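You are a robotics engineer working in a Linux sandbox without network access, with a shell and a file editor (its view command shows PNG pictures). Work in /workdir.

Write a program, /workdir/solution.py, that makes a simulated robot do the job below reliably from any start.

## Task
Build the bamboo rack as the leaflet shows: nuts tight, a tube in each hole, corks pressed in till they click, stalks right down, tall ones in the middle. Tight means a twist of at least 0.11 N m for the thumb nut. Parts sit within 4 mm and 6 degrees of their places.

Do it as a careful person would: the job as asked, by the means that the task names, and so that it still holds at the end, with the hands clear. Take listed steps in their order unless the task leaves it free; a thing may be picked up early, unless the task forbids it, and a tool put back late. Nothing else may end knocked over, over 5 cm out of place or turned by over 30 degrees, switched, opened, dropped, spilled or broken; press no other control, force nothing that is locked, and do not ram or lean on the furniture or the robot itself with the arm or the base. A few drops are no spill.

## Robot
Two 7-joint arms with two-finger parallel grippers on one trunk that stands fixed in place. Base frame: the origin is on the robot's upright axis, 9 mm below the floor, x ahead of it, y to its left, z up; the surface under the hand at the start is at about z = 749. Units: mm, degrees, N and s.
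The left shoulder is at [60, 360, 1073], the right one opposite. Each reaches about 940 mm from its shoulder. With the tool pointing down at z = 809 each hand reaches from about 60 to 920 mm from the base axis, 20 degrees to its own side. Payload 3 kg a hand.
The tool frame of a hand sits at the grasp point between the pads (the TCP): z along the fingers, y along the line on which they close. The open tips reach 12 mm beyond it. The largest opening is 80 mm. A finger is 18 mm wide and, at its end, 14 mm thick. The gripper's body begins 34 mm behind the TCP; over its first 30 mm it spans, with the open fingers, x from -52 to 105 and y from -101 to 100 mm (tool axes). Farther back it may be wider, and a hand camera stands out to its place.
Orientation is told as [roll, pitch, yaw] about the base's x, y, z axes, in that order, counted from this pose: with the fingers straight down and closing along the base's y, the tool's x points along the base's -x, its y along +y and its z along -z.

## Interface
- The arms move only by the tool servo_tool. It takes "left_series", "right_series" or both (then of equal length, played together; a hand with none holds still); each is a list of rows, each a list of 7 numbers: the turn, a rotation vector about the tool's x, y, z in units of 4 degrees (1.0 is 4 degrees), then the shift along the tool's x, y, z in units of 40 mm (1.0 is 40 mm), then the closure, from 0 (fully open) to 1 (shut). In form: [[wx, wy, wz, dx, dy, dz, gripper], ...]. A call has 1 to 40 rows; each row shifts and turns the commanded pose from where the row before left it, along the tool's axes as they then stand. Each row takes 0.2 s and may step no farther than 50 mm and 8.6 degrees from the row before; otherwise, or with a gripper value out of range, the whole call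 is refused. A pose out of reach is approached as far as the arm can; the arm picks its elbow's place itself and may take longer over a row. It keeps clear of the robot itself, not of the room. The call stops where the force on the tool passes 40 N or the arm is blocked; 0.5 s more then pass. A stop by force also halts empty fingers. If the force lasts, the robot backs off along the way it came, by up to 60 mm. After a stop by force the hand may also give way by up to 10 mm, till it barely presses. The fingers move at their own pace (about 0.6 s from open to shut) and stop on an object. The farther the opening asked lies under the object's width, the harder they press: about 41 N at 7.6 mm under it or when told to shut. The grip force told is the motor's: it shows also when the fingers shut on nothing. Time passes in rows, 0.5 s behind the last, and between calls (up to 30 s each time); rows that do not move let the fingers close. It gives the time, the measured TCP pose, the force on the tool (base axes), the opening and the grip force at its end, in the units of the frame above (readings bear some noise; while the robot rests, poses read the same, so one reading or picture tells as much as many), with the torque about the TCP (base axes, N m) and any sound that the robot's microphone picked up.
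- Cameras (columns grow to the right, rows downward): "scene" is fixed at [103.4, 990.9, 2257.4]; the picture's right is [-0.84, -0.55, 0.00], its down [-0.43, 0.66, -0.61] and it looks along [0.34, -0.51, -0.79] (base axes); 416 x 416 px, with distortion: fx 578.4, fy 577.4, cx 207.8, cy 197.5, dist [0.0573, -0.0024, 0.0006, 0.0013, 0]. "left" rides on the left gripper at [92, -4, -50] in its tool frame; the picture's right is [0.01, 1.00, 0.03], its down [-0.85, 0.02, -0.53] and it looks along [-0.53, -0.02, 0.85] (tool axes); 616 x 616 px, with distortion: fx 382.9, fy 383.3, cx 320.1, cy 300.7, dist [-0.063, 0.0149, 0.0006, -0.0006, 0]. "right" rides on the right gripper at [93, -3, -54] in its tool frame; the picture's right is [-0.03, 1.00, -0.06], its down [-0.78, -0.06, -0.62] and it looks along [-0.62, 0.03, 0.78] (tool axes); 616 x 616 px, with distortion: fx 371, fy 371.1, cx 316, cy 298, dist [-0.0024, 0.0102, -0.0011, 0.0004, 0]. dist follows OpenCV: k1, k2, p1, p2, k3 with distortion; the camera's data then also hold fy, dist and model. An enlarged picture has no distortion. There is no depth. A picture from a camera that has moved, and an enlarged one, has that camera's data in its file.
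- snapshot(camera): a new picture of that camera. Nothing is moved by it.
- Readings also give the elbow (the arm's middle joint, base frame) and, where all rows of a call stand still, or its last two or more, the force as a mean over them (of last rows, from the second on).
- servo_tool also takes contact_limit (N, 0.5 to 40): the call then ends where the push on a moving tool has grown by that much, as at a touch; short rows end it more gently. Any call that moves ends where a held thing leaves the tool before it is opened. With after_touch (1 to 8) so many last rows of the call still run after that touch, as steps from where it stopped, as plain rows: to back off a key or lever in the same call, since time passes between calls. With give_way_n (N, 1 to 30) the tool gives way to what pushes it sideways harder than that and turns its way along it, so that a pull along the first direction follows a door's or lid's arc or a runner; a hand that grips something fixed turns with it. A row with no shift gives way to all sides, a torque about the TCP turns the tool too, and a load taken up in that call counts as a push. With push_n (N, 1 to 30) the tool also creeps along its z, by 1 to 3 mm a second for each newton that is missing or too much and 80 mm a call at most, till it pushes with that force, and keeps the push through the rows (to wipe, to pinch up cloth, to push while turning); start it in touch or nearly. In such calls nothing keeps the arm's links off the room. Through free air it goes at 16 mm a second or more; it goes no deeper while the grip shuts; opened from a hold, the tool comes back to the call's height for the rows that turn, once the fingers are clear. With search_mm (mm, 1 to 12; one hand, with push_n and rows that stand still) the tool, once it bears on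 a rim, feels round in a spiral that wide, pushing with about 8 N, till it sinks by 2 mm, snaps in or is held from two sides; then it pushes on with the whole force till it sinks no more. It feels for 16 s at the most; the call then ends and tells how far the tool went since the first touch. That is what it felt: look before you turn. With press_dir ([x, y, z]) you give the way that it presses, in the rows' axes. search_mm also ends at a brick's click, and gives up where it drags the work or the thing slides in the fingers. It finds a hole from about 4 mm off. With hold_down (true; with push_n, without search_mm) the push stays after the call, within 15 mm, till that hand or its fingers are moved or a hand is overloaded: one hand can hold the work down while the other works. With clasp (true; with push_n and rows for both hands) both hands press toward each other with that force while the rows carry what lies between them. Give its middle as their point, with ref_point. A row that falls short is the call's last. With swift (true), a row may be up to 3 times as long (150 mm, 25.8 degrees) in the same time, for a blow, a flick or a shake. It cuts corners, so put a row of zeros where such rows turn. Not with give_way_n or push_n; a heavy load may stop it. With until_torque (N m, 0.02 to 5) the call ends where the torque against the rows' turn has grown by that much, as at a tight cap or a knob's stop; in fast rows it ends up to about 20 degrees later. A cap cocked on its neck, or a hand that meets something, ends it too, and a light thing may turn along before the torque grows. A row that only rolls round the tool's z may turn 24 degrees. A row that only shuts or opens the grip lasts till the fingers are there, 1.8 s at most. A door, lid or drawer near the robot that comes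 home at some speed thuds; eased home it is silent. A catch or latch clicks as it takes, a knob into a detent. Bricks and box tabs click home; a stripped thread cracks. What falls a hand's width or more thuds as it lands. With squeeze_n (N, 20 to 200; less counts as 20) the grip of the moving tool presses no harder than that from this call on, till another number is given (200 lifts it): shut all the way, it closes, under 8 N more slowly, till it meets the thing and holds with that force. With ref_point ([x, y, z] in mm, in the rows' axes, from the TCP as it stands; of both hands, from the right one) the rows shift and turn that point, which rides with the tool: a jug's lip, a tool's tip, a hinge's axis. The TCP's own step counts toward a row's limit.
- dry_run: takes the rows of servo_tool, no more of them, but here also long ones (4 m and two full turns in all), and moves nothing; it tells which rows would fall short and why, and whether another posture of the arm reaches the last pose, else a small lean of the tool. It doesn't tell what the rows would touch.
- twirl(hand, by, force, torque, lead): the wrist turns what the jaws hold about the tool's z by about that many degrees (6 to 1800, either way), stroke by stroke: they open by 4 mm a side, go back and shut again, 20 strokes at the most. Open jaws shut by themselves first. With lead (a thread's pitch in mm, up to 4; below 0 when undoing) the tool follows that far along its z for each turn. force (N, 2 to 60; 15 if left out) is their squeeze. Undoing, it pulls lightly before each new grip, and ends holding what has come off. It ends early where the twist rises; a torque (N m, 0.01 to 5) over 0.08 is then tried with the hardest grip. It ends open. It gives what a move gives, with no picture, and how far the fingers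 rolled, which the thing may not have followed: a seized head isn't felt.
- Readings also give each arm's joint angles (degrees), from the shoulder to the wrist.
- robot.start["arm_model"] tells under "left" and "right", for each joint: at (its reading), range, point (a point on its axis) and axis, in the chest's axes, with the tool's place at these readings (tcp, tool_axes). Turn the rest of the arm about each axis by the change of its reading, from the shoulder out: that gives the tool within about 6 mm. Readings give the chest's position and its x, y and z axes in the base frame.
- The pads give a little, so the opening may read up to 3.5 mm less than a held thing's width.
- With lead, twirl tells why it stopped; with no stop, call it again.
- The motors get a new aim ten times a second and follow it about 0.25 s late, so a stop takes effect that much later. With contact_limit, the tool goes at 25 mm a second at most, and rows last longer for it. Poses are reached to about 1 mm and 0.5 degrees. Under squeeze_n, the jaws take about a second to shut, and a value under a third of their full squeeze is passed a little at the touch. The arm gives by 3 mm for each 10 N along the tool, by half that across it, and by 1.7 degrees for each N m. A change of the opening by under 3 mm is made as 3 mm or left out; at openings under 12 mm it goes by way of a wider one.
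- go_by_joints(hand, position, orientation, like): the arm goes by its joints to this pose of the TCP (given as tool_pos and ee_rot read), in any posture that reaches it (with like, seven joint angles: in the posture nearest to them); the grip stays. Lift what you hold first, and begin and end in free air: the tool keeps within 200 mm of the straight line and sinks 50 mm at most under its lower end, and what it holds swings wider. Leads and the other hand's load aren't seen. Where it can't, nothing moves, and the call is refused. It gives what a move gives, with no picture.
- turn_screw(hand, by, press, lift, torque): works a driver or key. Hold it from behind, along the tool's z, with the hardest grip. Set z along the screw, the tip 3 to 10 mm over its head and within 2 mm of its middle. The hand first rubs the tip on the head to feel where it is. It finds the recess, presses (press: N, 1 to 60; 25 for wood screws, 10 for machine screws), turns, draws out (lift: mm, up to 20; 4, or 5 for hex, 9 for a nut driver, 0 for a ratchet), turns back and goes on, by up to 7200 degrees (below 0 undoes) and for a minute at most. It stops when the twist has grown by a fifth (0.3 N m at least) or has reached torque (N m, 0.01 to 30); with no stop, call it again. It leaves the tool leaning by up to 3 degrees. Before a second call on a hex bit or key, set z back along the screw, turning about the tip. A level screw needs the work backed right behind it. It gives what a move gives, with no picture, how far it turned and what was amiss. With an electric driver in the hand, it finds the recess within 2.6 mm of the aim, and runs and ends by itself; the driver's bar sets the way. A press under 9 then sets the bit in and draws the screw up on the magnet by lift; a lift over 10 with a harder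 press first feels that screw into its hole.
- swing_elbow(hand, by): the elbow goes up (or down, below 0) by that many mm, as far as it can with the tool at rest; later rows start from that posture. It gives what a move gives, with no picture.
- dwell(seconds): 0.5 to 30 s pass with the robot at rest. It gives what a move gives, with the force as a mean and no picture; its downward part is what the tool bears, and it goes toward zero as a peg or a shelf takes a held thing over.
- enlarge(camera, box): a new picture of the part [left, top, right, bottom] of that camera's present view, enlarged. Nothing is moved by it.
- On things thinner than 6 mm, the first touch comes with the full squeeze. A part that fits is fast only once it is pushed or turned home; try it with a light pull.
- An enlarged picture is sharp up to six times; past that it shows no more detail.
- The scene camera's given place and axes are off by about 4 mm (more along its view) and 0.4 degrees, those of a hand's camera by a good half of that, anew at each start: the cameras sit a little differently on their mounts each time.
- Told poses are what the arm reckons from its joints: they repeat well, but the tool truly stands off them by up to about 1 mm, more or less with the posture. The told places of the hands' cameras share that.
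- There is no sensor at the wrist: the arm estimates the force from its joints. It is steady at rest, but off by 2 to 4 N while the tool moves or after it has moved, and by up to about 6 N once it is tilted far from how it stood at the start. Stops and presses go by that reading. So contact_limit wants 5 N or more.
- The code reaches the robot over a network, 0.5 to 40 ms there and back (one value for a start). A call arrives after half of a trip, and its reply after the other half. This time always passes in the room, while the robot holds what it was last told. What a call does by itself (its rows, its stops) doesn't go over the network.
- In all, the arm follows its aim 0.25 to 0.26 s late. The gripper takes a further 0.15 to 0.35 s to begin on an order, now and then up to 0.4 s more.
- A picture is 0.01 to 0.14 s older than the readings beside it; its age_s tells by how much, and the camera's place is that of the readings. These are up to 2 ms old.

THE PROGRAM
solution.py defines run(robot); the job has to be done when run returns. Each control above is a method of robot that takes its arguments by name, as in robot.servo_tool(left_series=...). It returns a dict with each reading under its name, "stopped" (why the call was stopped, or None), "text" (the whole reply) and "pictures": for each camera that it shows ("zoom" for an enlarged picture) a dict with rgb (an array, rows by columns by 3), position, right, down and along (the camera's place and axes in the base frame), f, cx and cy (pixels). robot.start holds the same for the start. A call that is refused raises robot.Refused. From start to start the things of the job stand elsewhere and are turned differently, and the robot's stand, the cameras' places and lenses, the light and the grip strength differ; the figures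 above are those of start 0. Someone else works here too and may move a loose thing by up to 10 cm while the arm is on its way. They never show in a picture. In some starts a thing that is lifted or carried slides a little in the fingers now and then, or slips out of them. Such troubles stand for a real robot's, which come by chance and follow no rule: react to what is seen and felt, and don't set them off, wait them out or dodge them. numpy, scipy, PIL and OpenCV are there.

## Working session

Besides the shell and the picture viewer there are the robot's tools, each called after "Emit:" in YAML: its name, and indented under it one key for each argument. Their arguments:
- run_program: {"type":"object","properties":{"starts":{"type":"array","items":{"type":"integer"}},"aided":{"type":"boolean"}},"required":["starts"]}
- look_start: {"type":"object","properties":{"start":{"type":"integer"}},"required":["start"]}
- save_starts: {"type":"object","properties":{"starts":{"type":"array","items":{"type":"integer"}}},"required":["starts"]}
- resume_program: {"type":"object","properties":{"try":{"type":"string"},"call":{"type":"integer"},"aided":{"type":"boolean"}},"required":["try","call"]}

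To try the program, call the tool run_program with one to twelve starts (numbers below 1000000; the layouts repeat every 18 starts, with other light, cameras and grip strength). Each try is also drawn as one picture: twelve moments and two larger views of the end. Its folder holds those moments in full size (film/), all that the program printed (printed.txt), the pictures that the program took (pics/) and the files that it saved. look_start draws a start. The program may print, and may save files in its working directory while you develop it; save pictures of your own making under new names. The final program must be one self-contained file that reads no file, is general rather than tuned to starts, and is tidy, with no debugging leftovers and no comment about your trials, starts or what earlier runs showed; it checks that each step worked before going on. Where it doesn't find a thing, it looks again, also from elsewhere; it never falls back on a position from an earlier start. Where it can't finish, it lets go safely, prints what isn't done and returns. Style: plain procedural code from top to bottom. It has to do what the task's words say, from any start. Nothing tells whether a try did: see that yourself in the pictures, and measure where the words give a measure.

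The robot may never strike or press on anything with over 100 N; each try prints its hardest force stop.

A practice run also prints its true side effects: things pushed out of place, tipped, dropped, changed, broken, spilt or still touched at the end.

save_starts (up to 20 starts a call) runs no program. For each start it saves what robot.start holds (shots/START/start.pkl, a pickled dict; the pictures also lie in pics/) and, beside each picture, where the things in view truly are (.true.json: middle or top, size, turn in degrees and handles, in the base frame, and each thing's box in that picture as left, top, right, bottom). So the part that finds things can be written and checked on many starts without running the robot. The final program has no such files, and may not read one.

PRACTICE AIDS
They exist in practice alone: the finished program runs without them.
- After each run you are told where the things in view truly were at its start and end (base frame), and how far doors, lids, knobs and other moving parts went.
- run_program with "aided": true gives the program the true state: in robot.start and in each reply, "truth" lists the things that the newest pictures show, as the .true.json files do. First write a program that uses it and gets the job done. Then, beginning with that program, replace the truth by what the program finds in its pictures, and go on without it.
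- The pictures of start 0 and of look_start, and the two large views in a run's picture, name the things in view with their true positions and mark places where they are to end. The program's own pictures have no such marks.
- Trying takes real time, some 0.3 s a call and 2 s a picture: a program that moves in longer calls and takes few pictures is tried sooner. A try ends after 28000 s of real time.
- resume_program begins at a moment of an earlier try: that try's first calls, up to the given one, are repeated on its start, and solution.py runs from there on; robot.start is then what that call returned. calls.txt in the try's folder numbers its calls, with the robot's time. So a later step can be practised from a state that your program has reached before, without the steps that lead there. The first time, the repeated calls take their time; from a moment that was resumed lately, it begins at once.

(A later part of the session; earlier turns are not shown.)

```bash
cd /workdir/dev/src; cat 10_head.py 20_shapes.py 30_arm.py
```

```text
"""Builds the bamboo rack: sleeves, rail, thumb nuts, tubes, corks and stalks, in the leaflet's order.

The hand cameras calibrate themselves on a survey of the table. Things are found by matching
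their outlines to the edges in several pictures. One hand carries a part while the other watches
it from the side, so that it is lined up with its seat before it goes in.

Lengths are in mm and angles in degrees. A pose is a 4 x 4 matrix in the base frame.
"""
from collections import Counter
from contextlib import suppress
from functools import cache
from itertools import combinations, permutations, product
from math import hypot
from types import SimpleNamespace as Record

import cv2
import numpy as np
from scipy.spatial import cKDTree
from scipy.spatial.distance import cdist
from scipy.spatial.transform import Rotation

HANDS = ("left", "right")
OTHER = {"left": "right", "right": "left"}
SIDE = {"left": 1, "right": -1}
X_AXIS, Y_AXIS, UP = np.eye(3)

# The kit at its nominal size. The origin of a thing is the middle of its foot.
HOLES = (-75, -25, 25, 75)
RODS = (-112.5, 112.5)
BASE_TOP, POCKET_FLOOR, RAIL_FOOT, RAIL_TOP, ROD_TOP = 21.0, 12.0, 69.0, 77.5, 89.6
TUBE_LENGTH, TUBE_FLOOR, CORK_PLUG, CORK_LENGTH = 96.2, 4.4, 8.8, 20.0
TUBE_TOP = POCKET_FLOOR + TUBE_LENGTH
MAT = 7.6
STEM = {"short stalk": 133.5, "tall stalk": 167.0}
LEAVES = 41.0
STALK_TINT, TUBE_TINT = 0.18, 0.07
HOLDER = {"tube": "tube holder", "short stalk": "stalk holder", "tall stalk": "stalk holder"}

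# Solids as (is round, middle x, middle y, half x, half y, lowest z, highest z).
SOLIDS = {
    "base": [(False, 0, 0, 130, 41, 1.5, BASE_TOP)] + [(True, x, 0, 2.87, 2.87, BASE_TOP, ROD_TOP - 1) for x in RODS],
    "rail": [(False, 0, 0, 124.15, 21.15, 0, 8.5)],
    "sleeve": [(True, 0, 0, 6.7, 6.7, 0.4, 47.6)],
    "nut": [(True, 0, 0, 10.15, 10.15, 4.2, 12.3), (True, 0, 0, 6.05, 6.05, 0.3, 4.2)],
    "tube": [(True, 0, 0, 13.45, 13.45, 1.5, TUBE_LENGTH)],
    "cork": [(True, 0, 0, 14.4, 14.4, CORK_PLUG, 19.5), (True, 0, 0, 10.1, 10.1, 1.0, CORK_PLUG)],
    "short stalk": [(True, 0, 0, 5.55, 5.55, 0.3, STEM["short stalk"])],
    "tall stalk": [(True, 0, 0, 5.55, 5.55, 0.3, STEM["tall stalk"])],
    "stalk holder": [(True, 0, 0, 11.25, 11.25, 0, 38.5)],
    "tube holder": [(True, 0, 0, 19.3, 19.3, 0, 14)],
    "mat": [(False, 0, 0, 123, 128.5, 0, MAT)],
    "rests": [(False, x, -18, 7, 22, 0, 17.5) for x in (-50, 50)] + [(True, x, -90, 6, 6, 0, 24.5) for x in (-34, 34)],
    "hole": [],
}
# Further circles that show on a thing, as (middle x, z, radius).
CIRCLES = {
    "base": [(x, BASE_TOP, 14.6) for x in HOLES],
    "rail": [(x, 8.5, 14.3) for x in HOLES] + [(x, 8.5, 3.65) for x in RODS],
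    "sleeve": [(0, 0.2, 3.6), (0, 47.8, 3.6)],
    "nut": [(0, 0.2, 3.1), (0, 12.4, 3.1)],
    "tube": [(0, TUBE_LENGTH, 10.8)],
    "cork": [(0, 0, 6.4), (0, CORK_LENGTH, 8.1)],
    "short stalk": [(0, 22 + 33.3 * k, 5.9) for k in range(4)],
    "tall stalk": [(0, 22 + 33.3 * k, 5.9) for k in range(5)],
    "stalk holder": [(0, 38.5, 6.3)],
    "tube holder": [(0, 14, 14)],
    "hole": [(0, 0, 14.5)],
}

# The leaflet's steps as (kind, x and z of its foot on the base).
STEPS = ([("sleeve", x, BASE_TOP) for x in RODS] + [("rail", 0, RAIL_FOOT)] + [("nut", x, RAIL_TOP) for x in RODS]
         + [("tube", x, POCKET_FLOOR) for x in HOLES] + [("cork", x, TUBE_TOP - CORK_PLUG) for x in HOLES]
         + [("tall stalk" if abs(x) < 50 else "short stalk", x, POCKET_FLOOR + TUBE_FLOOR) for x in (-75, 75, -25, 25)])
# The height at which the foot of a part meets the rack.
ENTRY = {"sleeve": ROD_TOP, "rail": ROD_TOP, "nut": ROD_TOP, "tube": RAIL_TOP, "cork": TUBE_TOP,
         **dict.fromkeys(STEM, TUBE_TOP - CORK_PLUG + CORK_LENGTH)}
HOVER = 12.0
# How far above its place a part comes to rest until it is screwed down or pressed in.
PROUD = {"nut": 5.8, "cork": 2.0}
# The thread's pitch, and the twist (N m) that must be felt: the 0.11 that is asked and a margin for the reading's error.
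PITCH, TWIST = 1.0, 0.15
# The way of a cork into its tube, as (tilt, shift toward the low side, shift across, depth of the low side).
DIP = ((14, -2.6, 0, -1), (14, -2.6, 0, 3.5), (14, 0, 0, 4), (14, 0.4, 1.5, 4.5), (14, 0.4, 1.5, 4.5), (14, 0.7, -1.5, 5),
       (14, 0.7, -1.5, 5), (14, 1, 1.5, 5.4), (14, 1, 1.5, 5.4), (12, 1.4, -1, 5.7), (5, 1.8, 0, 5.8), (0, 0.3, 0, 5.8))
# The part that takes another in, where that is not the base.
HOST = {"tube": "rail", "cork": "tube", **dict.fromkeys(STEM, "cork")}

# The pads' middle lies this far ahead of the TCP; long parts are held at these heights, the best first.
PAD_AHEAD, PAD_HALF = 3.2, 8.8
GRIP_HEIGHTS = {"sleeve": (39, 24), "tube": (84, 48, 22, 12), "short stalk": (119, 85, 45), "tall stalk": (122, 152, 137, 90, 50)}
# Places, as (back along the tool, up), that a hand passes on its way to and from a grip.
APPROACH = 55
SWEEP = ((0, 0), (0, 12), (12, 0), (0, 26), (26, 0), (0, 42), (42, 0), (0, 60), (0, 85), (APPROACH, 0), (APPROACH, 35), (APPROACH, 70))
# Views of each half of the table as (outward shift of the aim, outward azimuth, elevation, distance).
SURVEY = ((-290, 0, 58, 400), (-200, -20, 82, 400), (0, 60, 55, 420), (0, 0, 52, 430), (50, 0, 85, 400), (0, -85, 58, 410))

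# So many tries are made with one grip; after so many moves that bring the job no further, the program gives up.
TRIES, PATIENCE = 4, 18

# What the program knows at present; run() fills it.
now = Record()


class Setback(Exception):
    """A step did not work out."""


# ---------------------------------------------------------------- poses

def unit(v):
    return v / np.maximum(np.linalg.norm(v, axis=-1, keepdims=True), 1e-9)


def turn(axis, degrees):
    return Rotation.from_rotvec(unit(np.asarray(axis, float)) * np.radians(degrees)).as_matrix()


def turn_onto(a, b):
    """The least rotation that takes direction a to direction b."""
    axis = np.cross(a, b)
    if np.linalg.norm(axis) < 1e-9:
        axis = np.cross(a, X_AXIS if abs(a[0]) < 0.9 else Y_AXIS)
    return turn(axis, angle_between(a, b))


def angle_between(a, b):
    return np.degrees(np.arctan2(np.linalg.norm(np.cross(a, b)), np.dot(a, b)))


def heading(v):
    return np.degrees(np.arctan2(v[1], v[0]))


def pose_of(position, axes=np.eye(3)):
    pose = np.eye(4)
    pose[:3, :3], pose[:3, 3] = axes, position
    return pose


def shifted(pose, by):
    return pose_of(pose[:3, 3] + by, pose[:3, :3])


def at_height(pose, z):
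    return pose_of([*pose[:2, 3], z], pose[:3, :3])


def inverse(pose):
    return pose_of(-pose[:3, 3] @ pose[:3, :3], pose[:3, :3].T)


def to_world(pose, points):
    return np.asarray(points) @ pose[:3, :3].T + pose[:3, 3]


def to_local(pose, points):
    return (np.asarray(points) - pose[:3, 3]) @ pose[:3, :3]


def tool_axes(roll=0.0, pitch=0.0, yaw=0.0):
    return Rotation.from_euler("xyz", [roll, pitch, yaw], degrees=True).as_matrix() @ np.diag([-1.0, 1.0, -1.0])


def orientation_of(pose):
    """Roll, pitch and yaw of a tool's pose."""
    axes = pose[:3, :3] @ tool_axes()
    yaw = heading(axes[:, 0])
    axes = turn(UP, -yaw) @ axes
    return np.array([heading([axes[1, 1], -axes[1, 2]]), heading([axes[0, 0], -axes[2, 0]]), yaw]).tolist()


def difference(pose, goal):
    """Shift and rotation vector (radians) that lead from one pose to another."""
    return np.r_[goal[:3, 3] - pose[:3, 3], Rotation.from_matrix(goal[:3, :3] @ pose[:3, :3].T).as_rotvec()]


def advanced(pose, step):
    return pose_of(pose[:3, 3] + step[:3], Rotation.from_rotvec(step[3:]).as_matrix() @ pose[:3, :3])


def tilt(pose):
    return angle_between(pose[:3, 2], UP)


def grid(*ranges):
    return np.stack(np.meshgrid(*ranges, indexing="ij"), -1).reshape(-1, len(ranges)).astype(float)


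def span(reach, step):
    return np.arange(-int(reach / step), int(reach / step) + 1) * step


# ---------------------------------------------------------------- shapes

def make_body(kind, pose, solids, circles=(), score=0.0):
    """A rigid body. Its ball, given by the height of its middle and its radius, holds all its solids."""
    middle = (min([s[5] for s in solids], default=0) + max([s[6] for s in solids], default=0)) / 2
    radius = max([hypot(abs(x) + half_x, abs(y) + half_y, max(middle - low, high - middle))
                  for _, x, y, half_x, half_y, low, high in solids], default=0)
    return Record(kind=kind, pose=pose, solids=solids, circles=circles, score=score, ball=(middle, radius))


def thing(kind, pose, score=0.0):
    solids = [(s[0], *(now.scale * np.array(s[1:]))) for s in SOLIDS[kind]]
    return make_body(kind, pose, solids, now.scale * np.array(CIRCLES.get(kind, [])), score)


def with_leaves(body):
    if body.kind not in STEM:
        return body
    stem = body.solids[0][6]
    return make_body(body.kind, body.pose, body.solids + [(True, 0, 0, 9, 9, stem, stem + 14),
                                                          (True, 0, 0, 16, 16, stem + 14, length_of(body.kind))])


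def placed(body, pose):
    return Record(**{**vars(body), "pose": pose})


def length_of(kind):
    return now.scale * (STEM[kind] + LEAVES if kind in STEM else max([s[6] for s in SOLIDS[kind]], default=0))


def middle_of(body):
    return to_world(body.pose, UP * length_of(body.kind) / 2)


def gripper(pose, opening):
    """A hand as solids: pads, finger shanks, body, side box, camera, bracket and wrist."""
    fingers = [(False, 0, side * (opening / 2 + y), half_x, half_y, low, high)
               for y, half_x, half_y, low, high in ((6.7, 8.8, 6.7, -5.6, 12.0), (11, 9.5, 8, -14, -5.6),
                                                    (16.5, 10.5, 8.5, -34, -14)) for side in (-1, 1)]
    body = [(False, 0, 0, 21, 103, -130, -34), (False, -40, 0, 13, 17, -86, -43), (False, 93, 0, 24, 22, -90, -42),
            (False, 52, 0, 30, 17, -104, -68), (True, 0, 0, 46, 46, -305, -95), (False, 0, 62, 30, 30, -162, -120)]
    return make_body("hand", pose, fingers + body)


def surface(solids, spacing):
    points = []
    for is_round, x, y, half_x, half_y, low, high in solids:
        half = np.array([half_x, half_y, (high - low) / 2])
        cube = grid(*[np.linspace(-1, 1, int(2 * size / spacing) + 2) for size in half])
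        cube = cube[abs(cube).max(1) == 1]
        if is_round:
            cube[:, :2] = unit(cube[:, :2]) * abs(cube[:, :2]).max(1, keepdims=True)
        points.append(cube * half + [x, y, (low + high) / 2])
    return np.vstack(points)


def distance_to(body, points):
    """How far points lie outside a body (below zero: inside it)."""
    local = to_local(body.pose, points)
    nearest = np.full(len(local), np.inf)
    for is_round, x, y, half_x, half_y, low, high in body.solids:
        dx, dy = abs(local[:, 0] - x), abs(local[:, 1] - y)
        dx, dy = (np.hypot(dx, dy) - half_x, -np.inf) if is_round else (dx - half_x, dy - half_y)
        dz = np.maximum(low - local[:, 2], local[:, 2] - high)
        outside = np.sqrt(np.maximum(dx, 0) ** 2 + np.maximum(dy, 0) ** 2 + np.maximum(dz, 0) ** 2)
        nearest = np.minimum(nearest, outside + np.minimum(np.maximum(np.maximum(dx, dy), dz), 0))
    return nearest


def hidden(points, eye, bodies):
    """Which points cannot be seen from the eye because one of the bodies is in the way."""
    blocked = np.zeros(len(points), bool)
    sight = unit(points - eye)
    for body in bodies:
        toward = body.pose[:3, 3] + body.ball[0] * body.pose[:3, 2] - eye
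        near = np.flatnonzero((sight @ toward) ** 2 > toward @ toward - body.ball[1] ** 2)
        if not len(near):
            continue
        grow = 0.6 if body.kind == "hand" else -0.12
        start = to_local(body.pose, eye)
        ray = to_local(body.pose, points[near]) - start + 1e-9
        for is_round, x, y, half_x, half_y, low, high in body.solids:
            origin = start - [x, y, (low + high) / 2]
            half = np.array([half_x, half_y, (high - low) / 2]) + grow
            enter, leave = -origin / ray - half / abs(ray), -origin / ray + half / abs(ray)
            if is_round:
                a, b = (ray[:, :2] ** 2).sum(1), ray[:, :2] @ origin[:2]
                root = b * b - a * (origin[:2] @ origin[:2] - half[0] ** 2)
                root = np.sign(root) * np.sqrt(abs(root))
                enter[:, 0], leave[:, 0] = (-b - root) / a, (-b + root) / a
            blocked[near] |= (0 < enter.max(1)) & (enter.max(1) < np.minimum(leave.min(1), 1))
    return blocked


def line_edge(a, b, spacing):
    a, b = np.array(a, float), np.array(b, float)
    count = int(max(2, np.linalg.norm(b - a) / spacing))
    return np.c_[a + (np.arange(count)[:, None] + 0.5) / count * (b - a), np.tile(unit(b - a), (count, 1))]


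def circle_edge(x, y, z, radius, spacing):
    a = np.linspace(0, 2 * np.pi, int(max(8, 2 * np.pi * radius / spacing)), endpoint=False)
    return np.c_[x + radius * np.cos(a), y + radius * np.sin(a), z + 0 * a, -np.sin(a), np.cos(a), 0 * a]


def outline(body, eye, spacing):
    """Points and tangents of the edges that a body shows to the eye."""
    seen_from = to_local(body.pose, eye)
    edges = [circle_edge(x, 0, z, radius, spacing) for x, z, radius in body.circles]
    for is_round, x, y, half_x, half_y, low, high in body.solids:
        if is_round:
            edges += [circle_edge(x, y, z, half_x, spacing) for z in (low, high)]
            dx, dy = seen_from[0] - x, seen_from[1] - y
            aside = np.arccos(min(1.0, half_x / max(np.hypot(dx, dy), 1e-6)))
            corners = [(x + half_x * np.cos(a), y + half_x * np.sin(a))
                       for a in np.arctan2(dy, dx) + np.array([-aside, aside]) if aside > 0]
        else:
            corners = [(x + i * half_x, y + j * half_y) for i, j in ((-1, -1), (-1, 1), (1, 1), (1, -1))]
            edges += [line_edge((*corners[i - 1], z), (*corners[i], z), spacing) for i in range(4) for z in (low, high)]
        edges += [line_edge((*corner, low), (*corner, high), spacing) for corner in corners]
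    edges = np.vstack(edges)
    points, tangents = to_world(body.pose, edges[:, :3]), edges[:, 3:] @ body.pose[:3, :3].T
    keep = ~hidden(points, eye, [body]) & (abs((unit(points - eye) * tangents).sum(1)) < 0.96)
    return points[keep], tangents[keep]


# ---------------------------------------------------------------- arms

def call(control, **arguments):
    reply = getattr(now.robot, control)(**arguments)
    now.read.update(reply)
    sounds = " ".join(line for line in reply["text"].splitlines() if line.startswith("heard"))
    now.clicked = (now.clicked or "snap" in sounds or "click" in sounds) and "pop" not in sounds
    if "hand" in arguments:
        now.aim[arguments["hand"]] = tool(arguments["hand"])
    return reply


def tool(hand):
    return pose_of(now.read[hand + "_tool_pos"], tool_axes(*now.read[hand + "_ee_rot"]))


def opening(hand):
    return now.read[hand + "_grip_width"]


def joints(hand):
    return np.array(now.read[hand + "_joint angles"], float)


def shoulder(hand):
    return to_world(now.chest, now.arms[hand]["point"][0])


def backed(pose, by):
    return shifted(pose, -by * pose[:3, 2])


def kinematics(hand, angles):
    """For rows of joint angles: the tool's poses, and a point on and the direction of each joint's axis."""
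    model = now.arms[hand]
    pose, points, axes = np.tile(now.chest, (len(angles), 1, 1)), [], []
    for point, axis, change in zip(np.array(model["point"]), unit(np.array(model["axis"])), (angles - model["at"]).T):
        points.append(pose[:, :3, :3] @ point + pose[:, :3, 3])
        axes.append(pose[:, :3, :3] @ axis)
        step = np.tile(np.eye(4), (len(angles), 1, 1))
        step[:, :3, :3] = Rotation.from_rotvec(np.radians(change)[:, None] * axis).as_matrix()
        step[:, :3, 3] = point - step[:, :3, :3] @ point
        pose = pose @ step
    return pose @ pose_of(model["tcp"], np.transpose(model["tool_axes"])), np.stack(points, 1), np.stack(axes, 1)


def solve(hand, goals, guess):
    """Joint angles, elbow up, for tool poses; and how awkward each is, which is infinite where it is out of reach."""
    low, high = np.transpose(now.arms[hand]["range"])
    angles = guess + np.zeros((len(goals), 7))
    for step in range(22):
        poses, points, axes = kinematics(hand, angles)
        twist = Rotation.from_matrix(goals[:, :3, :3] @ poses[:, :3, :3].transpose(0, 2, 1))
        error = np.c_[(goals[:, :3, 3] - poses[:, :3, 3]) / 300, twist.as_rotvec()]
        if step == 0:
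            angles[:, 6] += 2 * np.degrees(np.arctan2((twist.as_quat()[:, :3] * axes[:, 6]).sum(1), twist.as_quat()[:, 3]))
        else:
            slope = np.concatenate([np.cross(axes, poses[:, None, :3, 3] - points) / 300, axes], 2)
            ease = -np.radians(angles) * [0, 0, 0.8, 0, 0.1, 0, 0] * (step < 16)
            wanted = error - np.einsum("nj,nji->ni", ease, slope)
            change = ease + (slope @ np.linalg.solve(slope.transpose(0, 2, 1) @ slope + 0.002 * np.eye(6), wanted[..., None]))[..., 0]
            angles += np.degrees(change) / np.maximum(1, abs(change).max(1, keepdims=True) / 0.5)
        angles[:, 6] = (angles[:, 6] - (low[6] + high[6]) / 2 + 180) % 360 + (low[6] + high[6]) / 2 - 180
        angles[:, :6] = np.clip(angles[:, :6], np.maximum(low[:6] + 6, [-180, -180, -180, 33, -180, -180]), high[:6] - 6)
    room = np.minimum(angles - low, high - angles)
    awkward = (np.maximum(0, 1 - room / [30, 30, 30, 50, 70, 40, 45]) ** 2).sum(1) * 4 + np.maximum(0, 1 - angles[:, 3] / 55) * 3
    return angles, np.where((abs(error).max(1) < 0.003) & (room[:, 6] > 15), awkward, np.inf)


def postures(hand, goals):
    """As solve, with the forearm rolled over where that is the only way."""
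    goals = np.reshape(goals, (-1, 4, 4))
    angles, awkward = np.zeros((len(goals), 7)), np.full(len(goals), np.inf)
    wrists = goals[:, :3, 3] - 207 * goals[:, :3, 2] - shoulder(hand)
    near = np.linalg.norm(wrists, axis=1) < 800
    swivel = np.outer(heading(wrists.T), np.eye(7)[0]) * now.arms[hand]["axis"][0][2]
    for forearm_roll, steepest in ((0, -1.1), (110, -0.8), (-110, -0.8)):
        chosen = near & np.isinf(awkward) & (goals[:, 2, 2] > steepest) & (goals[:, 2, 2] < 0.1)
        if chosen.any():
            angles[chosen], awkward[chosen] = solve(hand, goals[chosen], swivel[chosen] + [0, 25, 0, 90, forearm_roll, 65, 0])
    return angles, awkward


def follow(hand, poses, width=None, pace=44, rest=1, **options):
    """Moves the tool straight from pose to pose, pace mm a row; tells whether it went all the way.

    Rows count from the pose that the arm aims at. The tool always sticks a little off that,
    so its readings correct the reckoned aim only in part.
    """
    if width is not None:
        now.closure[hand] = float(np.clip(1 - width / 80, 0, 1))
    rows, start, aim = [], tool(hand), now.aim[hand]
    for goal in poses:
        step = difference(aim, goal)
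        count = int(max(np.linalg.norm(step[:3]), 300 * np.linalg.norm(step[3:])) / pace) + 1
        for _ in range(count):
            shift, twist = step.reshape(2, 3) @ aim[:3, :3] / count
            rows.append([*np.degrees(twist) / 4, *shift / 40, now.closure[hand]])
            aim = advanced(aim, step / count)
    rows, now.aim[hand] = np.array(rows + [[0] * 6 + [now.closure[hand]]] * rest).tolist(), aim
    for first in range(0, len(rows), 40):
        if call("servo_tool", **{hand + "_series": rows[first:first + 40]}, **options)["stopped"]:
            now.aim[hand] = tool(hand)
            return False
    if np.linalg.norm(now.read[hand + "_contact_force"]) < 2.5 or miss(hand, start) > 25 and not options:
        trust = min(0.25 + miss(hand, start) / 500, 0.8) if miss(hand, aim) < 3 else 1
        now.aim[hand] = advanced(aim, trust * difference(aim, tool(hand)))
    return True


def miss(hand, goal):
    """How far the tool is from a pose; a degree counts as a millimetre."""
    step = difference(tool(hand), goal)
    return max(np.linalg.norm(step[:3]), np.degrees(np.linalg.norm(step[3:])))


def set_jaws(hand, width, **options):
    follow(hand, [], width, rest=2, **options)
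```

```bash
cd /workdir/dev/src; cat 40_view.py 50_find.py
```

```text
# ---------------------------------------------------------------- pictures

def make_view(picture, hand, hands):
    """A picture without distortion, with its edges, and with the hands that stand in its way."""
    rgb, f = picture["rgb"], picture["f"]
    lens = np.array([[f, 0, picture["cx"]], [0, f, picture["cy"]], [0, 0, 1]])
    if "dist" in picture:
        given = lens.copy()
        given[1, 1] = picture["fy"]
        maps = cv2.initUndistortRectifyMap(given, np.array(picture["dist"], float), None, lens, rgb.shape[1::-1], cv2.CV_32F)
        rgb = cv2.remap(rgb, *maps, cv2.INTER_CUBIC, borderMode=cv2.BORDER_REPLICATE)
    axes = Rotation.from_matrix(np.c_[picture["right"], picture["down"], picture["along"]]).as_matrix()
    view = Record(hand=hand, hands=hands, rgb=rgb, f=f, centre=lens[:2, 2], size=len(rgb),
                  pose=pose_of(picture["position"], axes) @ now.camera_error[hand])
    colour_axes = np.array([[0.33, 0.34, 0.33], [-0.9, 0.9, 0], [-0.35, -0.35, 0.7]], np.float32)
    view.image = cv2.GaussianBlur(24 * np.sqrt(rgb.astype(np.float32) + 16), (0, 0), 0.9) @ colour_axes.T
    gx, gy = (cv2.Sobel(view.image, -1, i, 1 - i, scale=1 / 8) for i in (1, 0))
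    xx, xy, yy = (gx * gx).sum(2), (gx * gy).sum(2), (gy * gy).sum(2)
    view.grain = float(np.clip(2.2 * np.sqrt(np.percentile(xx + yy, 35)), 1.2, 4.0))
    pixels = grid(*[np.arange(4, view.size, 8)] * 2)[:, ::-1]
    covered = hidden(view.pose[:3, 3] + 300 * rays(view, pixels), view.pose[:3, 3], hands)
    covered = cv2.dilate(covered.reshape(-1, int(np.sqrt(len(pixels)))).astype(np.uint8), np.ones((3, 3)))
    view.free = 1 - cv2.resize(covered, rgb.shape[1::-1], interpolation=cv2.INTER_NEAREST)
    view.edges = ((xx - yy + 2j * xy) / (xx + yy + view.grain ** 2)).astype(np.complex64)
    view.free[[0, -1]] = view.free[:, [0, -1]] = 0
    return view


def rays(view, pixels):
    return unit(np.c_[(pixels - view.centre) / view.f, np.ones(len(pixels))]) @ view.pose[:3, :3].T


def project(view, points):
    local = to_local(view.pose, points)
    return view.f * local[..., :2] / np.maximum(local[..., 2:], 1) + view.centre


def pixel_size(view, point):
    return max(to_local(view.pose, point)[2], 1) / view.f


def look_up(image, pixels):
    index = np.clip(pixels + 0.5, 0, len(image) - 1).astype(np.int32)
    return image[index[..., 1], index[..., 0]]


def matched_features(views):
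    """Features that two views share: both views' numbers and both rays in the cameras' axes."""
    sift = cv2.SIFT_create(1200, contrastThreshold=0.03, enable_precise_upscale=True)
    features = []
    for view in views:
        keys, described = sift.detectAndCompute(cv2.cvtColor(view.rgb, cv2.COLOR_RGB2GRAY), view.free)
        features.append((rays(view, np.array([key.pt for key in keys])) @ view.pose[:3, :3], described))
    matches = []
    for i, j in combinations(range(len(views)), 2):
        for best, second in cv2.BFMatcher().knnMatch(features[i][1], features[j][1], k=2):
            if best.distance < 0.75 * second.distance:
                matches.append((i, j, *features[i][0][best.queryIdx], *features[j][0][best.trainIdx]))
    matches = np.array(matches)
    return matches[:, 0].astype(int), matches[:, 1].astype(int), matches[:, 2:5], matches[:, 5:]


def crossing(poses_a, rays_a, poses_b, rays_b):
    """By what angle pairs of rays miss each other, where they come nearest, and the sine between them."""
    a, b = np.einsum("nij,nj->ni", poses_a[:, :3, :3], rays_a), np.einsum("nij,nj->ni", poses_b[:, :3, :3], rays_b)
    baseline = poses_b[:, :3, 3] - poses_a[:, :3, 3]
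    across_a, across_b, normal = np.cross(baseline, a), np.cross(baseline, b), np.cross(a, b)
    miss = (across_a * b).sum(1) / np.sqrt((across_a ** 2 + across_b ** 2).sum(1) + 1e-9)
    depth = (across_b * normal).sum(1) / ((normal ** 2).sum(1) + 1e-12)
    return miss, poses_a[:, :3, 3] + depth[:, None] * a, np.linalg.norm(normal, axis=1) * (depth > 150)


def calibrate(views):
    """Finds how each camera truly sits on its hand, corrects the views, and returns the points that they share."""
    i, j, rays_i, rays_j = matched_features(views)
    count = len(views)
    to_views = np.zeros((6 * count, 12 + 6 * count))
    for k, view in enumerate(views):
        first = 6 * HANDS.index(view.hand)
        to_views[6 * k:6 * k + 6, first:first + 6] = np.diag([2.5] * 3 + [0.004] * 3)
        to_views[6 * k:6 * k + 6, 12 + 6 * k:18 + 6 * k] = np.diag([0.25] * 3 + [0.0004] * 3)
    share = np.minimum(1, 60 / np.bincount(i * count + j)[i * count + j])
    errors = np.zeros(12 + 6 * count)
    for noise in (0.004, 0.002, 0.001, 0.0007) + (0.0005,) * 5:
        poses = np.array([v.pose @ advanced(np.eye(4), e) for v, e in zip(views, (to_views @ errors).reshape(-1, 6))])
        miss, points, parallax = crossing(poses[i], rays_i, poses[j], rays_j)
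        slope = np.zeros((len(i), 6 * count))
        for k, step in enumerate(1e-5 * np.eye(6)):
            nudged = poses @ advanced(np.eye(4), step)
            slope[np.arange(len(i)), 6 * i + k] = (crossing(nudged[i], rays_i, poses[j], rays_j)[0] - miss) / 1e-5
            slope[np.arange(len(i)), 6 * j + k] = (crossing(poses[i], rays_i, nudged[j], rays_j)[0] - miss) / 1e-5
        slope = slope @ to_views
        weighted = slope.T * (share * (abs(miss) < 5 * noise) * (parallax > 0) / (noise ** 2 + miss ** 2))
        errors -= np.linalg.solve(weighted @ slope + np.eye(len(errors)), weighted @ miss + errors)
    for view, pose in zip(views, poses):
        view.pose = pose
    for hand, error in zip(HANDS, errors[:12].reshape(2, 6) * ([2.5] * 3 + [0.004] * 3)):
        now.camera_error[hand] = now.camera_error[hand] @ advanced(np.eye(4), error)
    return points[(abs(miss) < 0.0012) & (parallax > 0.15)]


# ---------------------------------------------------------------- matching outlines

def shown_edges(view, group, spacing, others=()):
    """The part of a group's outline that the view shows, with other bodies and the hands in the way."""
    eye = view.pose[:3, 3]
    points, tangents = (np.vstack(parts) for parts in zip(*[outline(body, eye, spacing) for body in group]))
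    pixels = project(view, points)
    keep = (pixels.min(1) > 4) & (pixels.max(1) < view.size - 5)
    points, tangents = points[keep], tangents[keep]
    keep = ~hidden(points, eye, [body for body in (*group, *others, *view.hands) if body.kind != "tube"])
    return points[keep], tangents[keep]


def agreement(view, points, tangents, shifts):
    """For each shift of an outline and each of its points: the pixel, and +1 on an edge along it, -1 on one across."""
    along = unit(project(view, points + tangents) - project(view, points))
    local = to_local(view.pose, points).astype(np.float32) + (shifts @ view.pose[:3, :3]).astype(np.float32)[:, None]
    pixels = local[..., :2] * (np.float32(view.f) / np.maximum(local[..., 2:], 1)) + view.centre.astype(np.float32)
    return pixels, -(look_up(view.edges, pixels) * ((along[:, 0] - 1j * along[:, 1]) ** 2).astype(np.complex64)).real


def scores(group, views, shifts=np.zeros((1, 3)), others=(), spacing=2.0):
    """How well the views show a group of bodies after each of some small shifts: 0 not at all, 1 perfectly."""
    total, count = np.zeros(len(shifts)), 5
    for view in views:
        points, tangents = shown_edges(view, group, spacing, others)
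        if len(points):
            total += agreement(view, points, tangents, shifts)[1].sum(1)
            count += len(points)
    return total / count


def nearest_edges(view, points, tangents, reach):
    """For outline points: the direction in which they can be measured, the way to the nearest edge, and its clearness."""
    pixels = project(view, points)
    along = unit(project(view, points + 0.1 * tangents) - pixels)
    across = along[:, ::-1] * [1, -1]
    slope = np.stack([((project(view, points + 0.1 * axis) - pixels) * across).sum(1) / 0.1 for axis in np.eye(3)], 1)
    per_mm = np.linalg.norm(slope, axis=1)
    width = np.clip(reach * per_mm, 1.0, 25.0)
    steps = span(2 * np.median(width) + 2, 0.75)
    profile = 0
    for aside in (-1.5, 0, 1.5):
        where = (pixels[:, None] + aside * along[:, None] + steps[:, None] * across[:, None]).astype(np.float32)
        profile = profile + cv2.remap(view.image, where, None, cv2.INTER_LINEAR, borderMode=cv2.BORDER_REPLICATE) / 3
    strength = np.linalg.norm(np.gradient(profile, 0.75, axis=1), axis=2)
    before, here, after = strength[:, :-2], strength[:, 1:-1], strength[:, 2:]
    found = look_up(view.edges, pixels[:, None] + steps[1:-1, None] * across[:, None])
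    aligned = np.clip((found * ((across[:, :1] - 1j * across[:, 1:]) ** 2)).real / (abs(found) + 1e-6), 0, 1) ** 3
    offset = steps[1:-1] + 0.75 * np.clip((after - before) / (2 * np.maximum(2 * here - before - after, 1e-6)), -0.5, 0.5)
    clear = (here >= before) * (here > after) * aligned * here ** 2 / (here ** 2 + view.grain ** 2)
    best = np.arange(len(points)), (clear * here ** 0.3 * np.exp(-0.5 * (offset / width[:, None]) ** 2)).argmax(1)
    return slope / per_mm[:, None], offset[best] / per_mm, clear[best], 1 / per_mm


def fit(groups, slacks, views, reaches=(2.5, 1.5, 0.8, 0.5, 0.3), others=(), spacing=2.0, resize=False):
    """Moves rigid groups of bodies until their outlines lie on the edges in the views.

    A slack is (pose, shifts, turns): how far a group may be off along and about the axes of that pose.
    Each view may itself be slightly off, which cancels between groups that it shows together.
    With resize, the size of the kit is fitted too. Returns the moved groups.
    """
    spreads = [np.r_[np.broadcast_to(shifts, 3), np.radians(np.broadcast_to(turns, 3))] for _, shifts, turns in slacks]
    spreads = np.concatenate(spreads + [np.full(3 * len(views), 0.4), [0.03 * resize]])
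    state, scale, moved = np.zeros(len(spreads)), now.scale, groups
    for reach in reaches:
        rows, ways, weights, widths = [np.zeros((0, len(state)))], [[]], [[]], [[]]
        for (v, view), (g, group) in product(enumerate(views), enumerate(moved)):
            own = slice(6 * len(groups) + 3 * v, 6 * len(groups) + 3 * v + 3)
            view = placed(view, shifted(view.pose, (state * spreads)[own]))
            rest = [body for other in moved if other is not group for body in other]
            points, tangents = shown_edges(view, group, spacing, [*rest, *others])
            if len(points) < 3:
                continue
            direction, way, clear, pixel = nearest_edges(view, points, tangents, reach)
            frame = slacks[g][0]
            row = np.zeros((len(points), len(state)))
            row[:, 6 * g:6 * g + 3] = direction @ frame[:3, :3]
            row[:, 6 * g + 3:6 * g + 6] = np.cross(points - frame[:3, 3], direction) @ frame[:3, :3]
            row[:, own] = -direction
            row[:, -1] = ((points - group[0].pose[:3, 3]) * direction).sum(1)
            rows.append(row * spreads)
            ways.append(way + rows[-1] @ state)
            weights.append(clear * min(1, 60 / len(points)) / (0.2 ** 2 + (0.5 * pixel) ** 2))
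            widths.append(np.maximum(0.7 * reach, 0.7 * pixel))
        rows, ways, weights, widths = np.vstack(rows), np.concatenate(ways), np.concatenate(weights), np.concatenate(widths)
        for _ in range(4):
            weighted = rows.T * (weights / (1 + ((ways - rows @ state) / widths) ** 2) ** 2)
            state = np.linalg.solve(weighted @ rows + np.eye(len(state)), weighted @ ways)
        now.scale = scale * (1 + state[-1] * spreads[-1])
        steps = [(state * spreads)[6 * g:6 * g + 6].reshape(2, 3) @ frame[:3, :3].T for g, (frame, _, _) in enumerate(slacks)]
        changes = [advanced(pose_of(frame[:3, 3]), step.ravel()) @ pose_of(-frame[:3, 3]) for (frame, _, _), step in zip(slacks, steps)]
        moved = [[thing(body.kind, change @ body.pose) for body in group] for group, change in zip(groups, changes)]
    return moved


def refined(body, views, shifts=3.0, turns=0.0, others=(), **options):
    """One body, fitted to the views and scored."""
    body = fit([[body]], [(pose_of(middle_of(body), body.pose[:3, :3]), shifts, turns)], views, others=others, **options)[0][0]
    body.score = scores([body], views, others=others)[0]
    return body


# ---------------------------------------------------------------- finding things

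def best_of(bodies, count=1):
    return sorted(bodies, key=lambda body: -body.score)[:count]


def sweep(body, views, centre, reach, count):
    """Slides a body over a level area; returns it at the places where its outline matches best."""
    steps = span(50, 2.0)
    shifts, found = grid(steps, steps, [0]), []
    for tile in grid(span(reach[0] + 49, 100), span(reach[1] + 49, 100)) + centre[:2]:
        there = placed(body, pose_of([*tile, body.pose[2, 3]], body.pose[:3, :3]))
        total, seen = np.zeros(len(shifts)), np.full(len(shifts), 0.5)
        for view in views:
            free = look_up(view.free, project(view, middle_of(there) + shifts)) > 0
            if free.any():
                total[free] += agreement(view, *outline(there, view.pose[:3, 3], 6.0), shifts[free])[1].mean(1)
                seen += free
        match = (total / seen).reshape(len(steps), -1)
        peaks = np.flatnonzero((match >= cv2.dilate(match, np.ones((7, 7)))) & (match > 0.15))
        found += [thing(body.kind, shifted(there.pose, shifts[k]), match.flat[k]) for k in peaks]
    return best_of(found, count)


def rows_of_four(found, spacing):
    """Poses of the rows of four evenly spaced things that best explain what was found, the best first."""
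    places, weights = np.array([body.pose[:3, 3] for body in found]), np.array([body.score for body in found])
    rows = []
    for a, b in combinations(places, 2):
        gaps = round(np.linalg.norm(b - a) / spacing)
        if 1 <= gaps <= 3 and abs(np.linalg.norm(b - a) / gaps / spacing - 1) < 0.09:
            for first in range(gaps - 3, 1):
                row = a + (first + np.arange(4))[:, None] * (b - a) / gaps
                near = np.exp(-(np.linalg.norm(row[:, None] - places, axis=2) / 6) ** 2)
                rows.append(Record(pose=pose_of(row.mean(0), turn(UP, heading(b - a))), score=(near * weights).max(1).mean(),
                                   scale=np.linalg.norm(b - a) / gaps / spacing))
    return best_of(rows, len(rows))


def find_boards(kind, views, centre, reach, heights, resize=False):
    """The base or the rail, found by its row of holes; the likeliest first."""
    top, scale, boards = CIRCLES[kind][0][1], now.scale, []
    slant = 0 if kind == "base" else 0.3 if resize else 5
    for height in heights:
        tried = []
        holes = sweep(thing("hole", pose_of(UP * (height + top * scale))), views, centre, reach, 40)
        for row in rows_of_four(holes, 50 * scale):
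            if len(tried) < 4 and all(np.linalg.norm(row.pose[:3, 3] - place) > 10 for place in tried):
                tried.append(row.pose[:3, 3])
                now.scale = scale * row.scale if resize else scale
                board = thing(kind, shifted(row.pose, -UP * top * scale))
                board = refined(board, views, 6, (slant, slant, 3), reaches=(4, 3, 2, 1, 0.5), spacing=4.0, resize=resize)
                board.scale, now.scale = now.scale, scale
                boards.append(board)
    return best_of(boards, len(boards))


def find_mat(holder, views, centre):
    """A mat and its four holders, which stand along its far edge."""
    found = sweep(thing(holder, pose_of(UP * (now.table + MAT * now.scale))), views, centre, (200, 200), 30)
    for row in rows_of_four(found, 60 * now.scale)[:1]:
        axes = row.pose[:3, :3] @ turn(UP, 0 if row.pose[0, 1] > 0 else 180)
        holders = [refined(thing(holder, shifted(row.pose, x * now.scale * axes[:, 0])), views, (3, 3, 0.5))
                   for x in (-90, -30, 30, 90)]
        mat = thing("mat", pose_of(row.pose[:3, 3] - now.scale * (69 * axes[:, 1] + MAT * UP), axes))
        return [refined(mat, views, (5, 5, 0.3), (0, 0, 1.5), spacing=6.0)] + holders
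    return []


def edge_near(a, b, views, direction, reach):
    """How far along the direction the clearest straight edge lies from the line a to b, and how clear it is."""
    line, steps = line_edge(a, b, 8.0), span(reach, 1.0)
    total, count = np.zeros(len(steps)), np.full(len(steps), 20.0)
    for view in views:
        shown = line[look_up(view.free, project(view, line[:, :3])) > 0]
        pixels, match = agreement(view, shown[:, :3], shown[:, 3:], steps[:, None] * direction)
        total += (match * look_up(view.free, pixels)).sum(1)
        count += look_up(view.free, pixels).sum(1)
    return steps[(total / count).argmax()], (total / count).max()


def find_table_edge(views, behind):
    """A pose on the table's front edge, ahead of a point on the table; its x axis points onto the table."""
    edges = []
    for yaw in span(24, 0.75):
        pose = pose_of([*behind[:2], now.table], turn(UP, yaw)) @ pose_of([-190, 0, 0])
        way, score = edge_near(*to_world(pose, [[0, -250, 0], [0, 250, 0]]), views, pose[:3, 0], 130)
        edges.append(Record(pose=pose @ pose_of([way, 0, 0]), score=score))
    return best_of(edges)[0].pose


def find_leaflet(points, views):
    """The leaflet as a solid: the steep plane that holds most of the points above the table."""
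    points = points[(abs(points - [1000, now.base.pose[1, 3], now.table + 200]) < [300, 700, 185]).all(1)]
    best = points[:0]
    for a, b, c in np.random.default_rng(0).choice(points, (500, 3)) if len(points) else []:
        normal = unit(np.cross(b - a, c - a))
        members = points[abs((points - a) @ normal) < 2.5]
        if abs(normal[0]) > 0.5 and len(members) > len(best):
            best = members
    if len(best) < 40:
        return []
    best = best[cKDTree(best).query(best, 12)[0][:, -1] < 45]
    back = np.linalg.eigh(np.cov(best.T))[1][:, 0]
    back = back * np.sign(back[0])
    across = unit(np.cross(UP, back))
    pose = pose_of(best.mean(0), np.c_[back, across, np.cross(back, across)])
    low, high = to_local(pose, best).min(0), to_local(pose, best).max(0)
    foot = (now.table - pose[2, 3]) / pose[2, 2]
    right, left = (y + edge_near(*to_world(pose, [[0, y, foot], [0, y, foot + 250]]), views, across, 45)[0]
                   for y in (low[1] - 30, high[1] + 30))
    solids = [(False, 59, (left + right) / 2, 61, (left - right) / 2 + 2, foot, max(high[2] + 40, foot + 380))]
    return [make_body("leaflet", pose, solids)]


def support_at(point):
    """The height of the table or of the mat that lies there."""
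    inside = [[point[0], point[1], now.table + 3]]
    return now.table + MAT * now.scale * any(distance_to(body, inside)[0] < 0 for body in now.scenery if body.kind == "mat")


def axis_points(body, count=8):
    return to_world(body.pose, np.linspace(0.1, 0.9, count)[:, None] * UP * length_of(body.kind))


def credit(body):
    """A found body's score, less something for each time that a hand has looked for it there in vain."""
    return body.score - 0.3 * sum(np.linalg.norm(middle_of(body) - place) < 15 for place in now.vain)


def accept(candidates, views, others, count, least):
    """The best candidates that several views show, that rest on something and that stand inside nothing else."""
    taken = []
    for body in sorted(candidates, key=credit, reverse=True):
        rivals = [other for other in (*others, *taken) if other.kind not in ("mat", HOLDER.get(body.kind))]
        shown = sum(int(look_up(view.free, project(view, middle_of(body)))) for view in views)
        if (body.score > least and shown >= 3 and to_local(now.table_edge, middle_of(body))[0] > -10
                and all(distance_to(other, axis_points(body)).min() > body.solids[0][3] / 2 for other in rivals)):
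            skin = to_world(body.pose, surface(with_leaves(body).solids, 4.0))
            gaps = [skin[:, 2].min() - now.table] + [distance_to(other, skin).min() for other in (*others, *taken)]
            if gaps[0] > -8 and min(gaps) < 4.5:
                taken.append(body)
    return taken[:count]


def find_small(kind, views, centre, reach, others, count):
    """Sleeves, nuts or corks: upright if there are enough of those, else on any face."""
    length, radius = length_of(kind), thing(kind, np.eye(4)).solids[0][3]
    lying = [turn(UP, yaw) @ turn(Y_AXIS, 90) for yaw in (range(0, 180, 10) if kind == "sleeve" else range(0, 360, 20))]
    fallen = [pose_of(UP * radius, axes) for axes in lying] + [pose_of(UP * length, turn(Y_AXIS, 180))] * (kind != "sleeve")
    on_table = [(rise, centre, reach) for rise in (0, MAT)]
    on_rack = [(rise, now.base.pose[:3, 3], (130, 130)) for rise in (POCKET_FLOOR, BASE_TOP, RAIL_TOP)]
    candidates, upright = [], [np.eye(4)]
    for poses, areas, least in ((upright, on_table, 0.55), (fallen, on_table, 0.42), (upright + fallen, on_rack, 0.36)):
        rough = [body for pose, (rise, *area) in product(poses, areas)
                 for body in sweep(thing(kind, shifted(pose, UP * (now.table + rise * now.scale))), views, *area, 15)
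                 if accept([body], views, others, 1, 0)]
        candidates += [refined(body, views, 2.5, (8, 8, 0) if 0 < tilt(body.pose) < 179 else 0, others) for body in best_of(rough, 3 * count + len(poses))]
        found = accept(candidates, views, others, count, least)
        if sum(credit(body) > least for body in found) == count:
            break
    return found


def greenness(view, point):
    """How much greener than its surroundings each pixel is, for things about as far away as the point."""
    if not hasattr(view, "green"):
        logs = np.log(cv2.GaussianBlur(view.rgb.astype(np.float32), (0, 0), 1.2) + 12)
        width = int(np.clip(70 * view.f / np.linalg.norm(view.pose[:3, 3] - point), 31, 301))
        green = logs @ np.float32([-0.78, 1, -0.22])
        around = cv2.morphologyEx(green, cv2.MORPH_OPEN, np.ones((width, width)))
        view.green = green - np.maximum(around + np.median(green - around), np.percentile(green, 85))
    return view.green


def tinted(points, views, level, others=(), quorum=3):
    """For each point, the share of the views in which it looks green; less if fewer views than the quorum show it."""
    green, seen = np.zeros((2, len(points)))
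    for view in views:
        pixels = project(view, points)
        free = look_up(view.free, pixels) * ~hidden(points, view.pose[:3, 3], [body for body in others if body.kind not in HOLDER])
        green += free * np.clip(look_up(greenness(view, points[len(points) // 2]), pixels) / level - 0.5, 0, 1)
        seen += free
    return green / np.maximum(seen, quorum)


def run_through(points, middle, axis, radius):
    """Which points lie along a line, in the unbroken run that is nearest to its middle."""
    along = (points - middle) @ axis
    near = ((points - middle) ** 2).sum(1) - along ** 2 < radius ** 2
    ordered = np.sort(np.r_[along[near], 0])
    breaks = ordered[:-1][np.diff(ordered) > 14] + 1
    return near & (along > breaks[breaks < 0].max(initial=-np.inf)) & (along < breaks[breaks > 0].min(initial=np.inf))


def straight_runs(points, radius, shortest):
    """Splits points into straight runs of about that radius; gives the middle and the direction of each."""
    chance, runs = np.random.default_rng(0), []
    while len(runs) < 10 and len(points) > 20:
        sample = points[chance.permutation(len(points))[:2000]]
        lines = [((a + b) / 2, unit(b - a)) for a, b in chance.choice(sample, (1500, 2))
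                 if 0.5 * shortest < np.linalg.norm(b - a) < 2 * shortest]
        middle, axis = max(lines, key=lambda line: run_through(sample, *line, radius).sum(), default=(0 * UP, UP))
        for _ in range(3):
            members = points[run_through(points, middle, axis, radius + 1.5)]
            if len(members) < shortest * radius ** 2 / 60:
                return runs
            middle, axis = members.mean(0), np.linalg.eigh(np.cov(members.T))[1][:, 2]
        runs.append((middle, axis * np.sign(axis[2] + 1e-9)))
        points = points[~run_through(points, middle, axis, radius + 7)]
    return runs


def stalk_along(line, views, others, kinds=tuple(STEM)):
    """The stalk on the axis of a pose. Its green length, pale nodes and dark leaves tell its kind and which way it lies."""
    axis, steps = line[:3, 2], span(260, 1.0)
    points = line[:3, 3] + steps[:, None] * axis
    red, seen = np.zeros(len(steps)), 1e-6
    for view in views:
        facing = points + 5.5 * unit(np.cross(axis, np.cross(view.pose[:3, 3] - points, axis)))
        free = look_up(view.free, project(view, facing)) * ~hidden(facing, view.pose[:3, 3], others)
        profile = np.log(look_up(view.rgb[..., 0], project(view, facing)) + 12.0)
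        red += free * np.clip(profile - np.median(profile[abs(steps) < 50]), -0.4, 0.4)
        seen += free
    red, green = red / seen, tinted(points, views, 0.7 * STALK_TINT, others, 1)
    node = np.clip(5 * (red - np.maximum(np.roll(red, 5), np.roll(red, -5))), 0, 1) * np.roll(green, 6) * np.roll(green, -6)
    node, trust, found = node - 0.3 * (seen > 1), np.sqrt(np.minimum(seen / 3, 1)), []
    for kind, way in product(kinds, (1,) if axis[2] > 0.9 else (1, -1)):
        stem = STEM[kind] * now.scale
        feet = span(70, 0.5) - way * stem / 1.6
        if axis[2] > 0.9:
            feet = span(4, 0.5) + (support_at(line[:3, 3]) - line[2, 3]) / axis[2]
        along = way * (steps - feet[:, None])
        merit = (((along > 0) & (along < stem + 32)) @ ((2 * green - 1) * trust - 0.1)
                 - 4 * ((along > stem + 2) & (along < stem + 17)) @ (red * green * trust)
                 + 25 * sum(np.interp(feet + way * z * now.scale, steps, node * trust) for _, z, _ in CIRCLES[kind]))
        pose = pose_of(line[:3, 3] + feet[merit.argmax()] * axis, turn_onto(UP, way * axis))
        found.append(thing(kind, pose, merit.max() / 300))
    return best_of(found)[0]


def sort_stalks(views):
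    """There are two stalks of each kind: of three that seem alike, the one that passes best for the other kind is of that."""
    for kinds in permutations(STEM):
        alike = [part for part in now.parts if part.kind == kinds[0]]
        if alike and len(alike) + sum(step[0] == kinds[0] for step in now.mounted) > 2:
            readings = [(part, *(stalk_along(part.pose @ pose_of(UP * 75), views, all_but(part), [kind]) for kind in kinds))
                        for part in alike]
            part, _, stalk = min(readings, key=lambda reading: reading[1].score - reading[2].score)
            now.parts = [other for other in now.parts if other is not part]
            now.parts.append(refined(stalk, views, 1.5, (2, 2, 0), all_but(), reaches=(1.5, 0.8, 0.4)))


def tube_along(line, views, others):
    """The tube on the axis of a pose. Its open end is where one looks through one wall instead of two."""
    axis, length = line[:3, 2], length_of("tube")
    tube = thing("tube", shifted(line, -axis * length / 2))
    slides = span(25, 0.5)[:, None] * axis
    match = scores([tube], views, slides, others)
    tube = thing("tube", shifted(tube.pose, slides[match.argmax()]), match.max())
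    paling = []
    for view, (end, inward) in product(views, ((to_world(tube.pose, UP * length), -axis), (tube.pose[:3, 3], axis))):
        slant = np.tan(np.arcsin(min(0.85, abs(unit(end - view.pose[:3, 3]) @ axis))))
        pixels = project(view, end + np.array([[0], [5 * slant], [16 * slant + 2], [20 * slant + 2]]) * inward)
        paling.append(look_up(greenness(view, end), pixels) @ [-1, -1, 1, 1] * (slant > 0.45) * look_up(view.free, pixels).all())
    top, foot = (np.mean([p for p in paling[k::2] if p] or [0]) for k in (0, 1))
    return tube if top > foot or axis[2] > 0.9 else placed(tube, tube.pose @ pose_of(UP * length, turn(X_AXIS, 180)))


def find_long(kind, views, centre, reach, others, count):
    """Tubes, or stalks of either length, standing or lying: found by their colour, then fitted by their outline."""
    level, along = (STALK_TINT, stalk_along) if kind in STEM else (TUBE_TINT, tube_along)
    points = grid(span(reach[0], 6), span(reach[1], 6), np.arange(4, length_of(kind) + 12, 6)) + [*centre[:2], now.table]
    points = points[tinted(points, views, level) > 0.45]
    for body in others:
        points = points[distance_to(body, points) > (30 if body.kind in STEM and kind == "tube" else 0)]
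    points = np.vstack([(points[:, None] + grid(*[(-1.5, 1.5)] * 3)).reshape(-1, 3), [*centre[:2], now.table]])
    points = points[tinted(points, views, level, others) > 0.8]
    candidates, half = [], thing(kind, np.eye(4)).solids[0][6] / 2
    runs = straight_runs(points, thing(kind, np.eye(4)).solids[0][3], 0.6 * length_of(kind))
    if kind == "tube":
        runs += [(middle_of(body), UP) for body in sweep(thing(kind, pose_of(UP * (now.table + 4))), views, centre, reach, 30)
                 if tinted(axis_points(body), views, level).mean() > 0.95 - body.score][:10]
    for middle, axis in runs:
        body = thing(kind, pose_of(middle - half * axis, turn_onto(UP, axis)))
        body = refined(body, views, (5, 5, 0.1), (8, 8, 0), others, reaches=(5, 4, 2.5, 1.5), spacing=4.0)
        if body.score > 0.15 and (body := along(body.pose @ pose_of(UP * half), views, others)).score > 0.18:
            body = refined(body, views, 1.5, (2, 2, 0), others, reaches=(1.5, 0.8, 0.4))
            if tinted(axis_points(body), views, level, others).mean() > min(0.65, 1.4 - 1.5 * body.score):
                candidates.append(body)
    return accept(candidates, views, others, count, 0.33)
```

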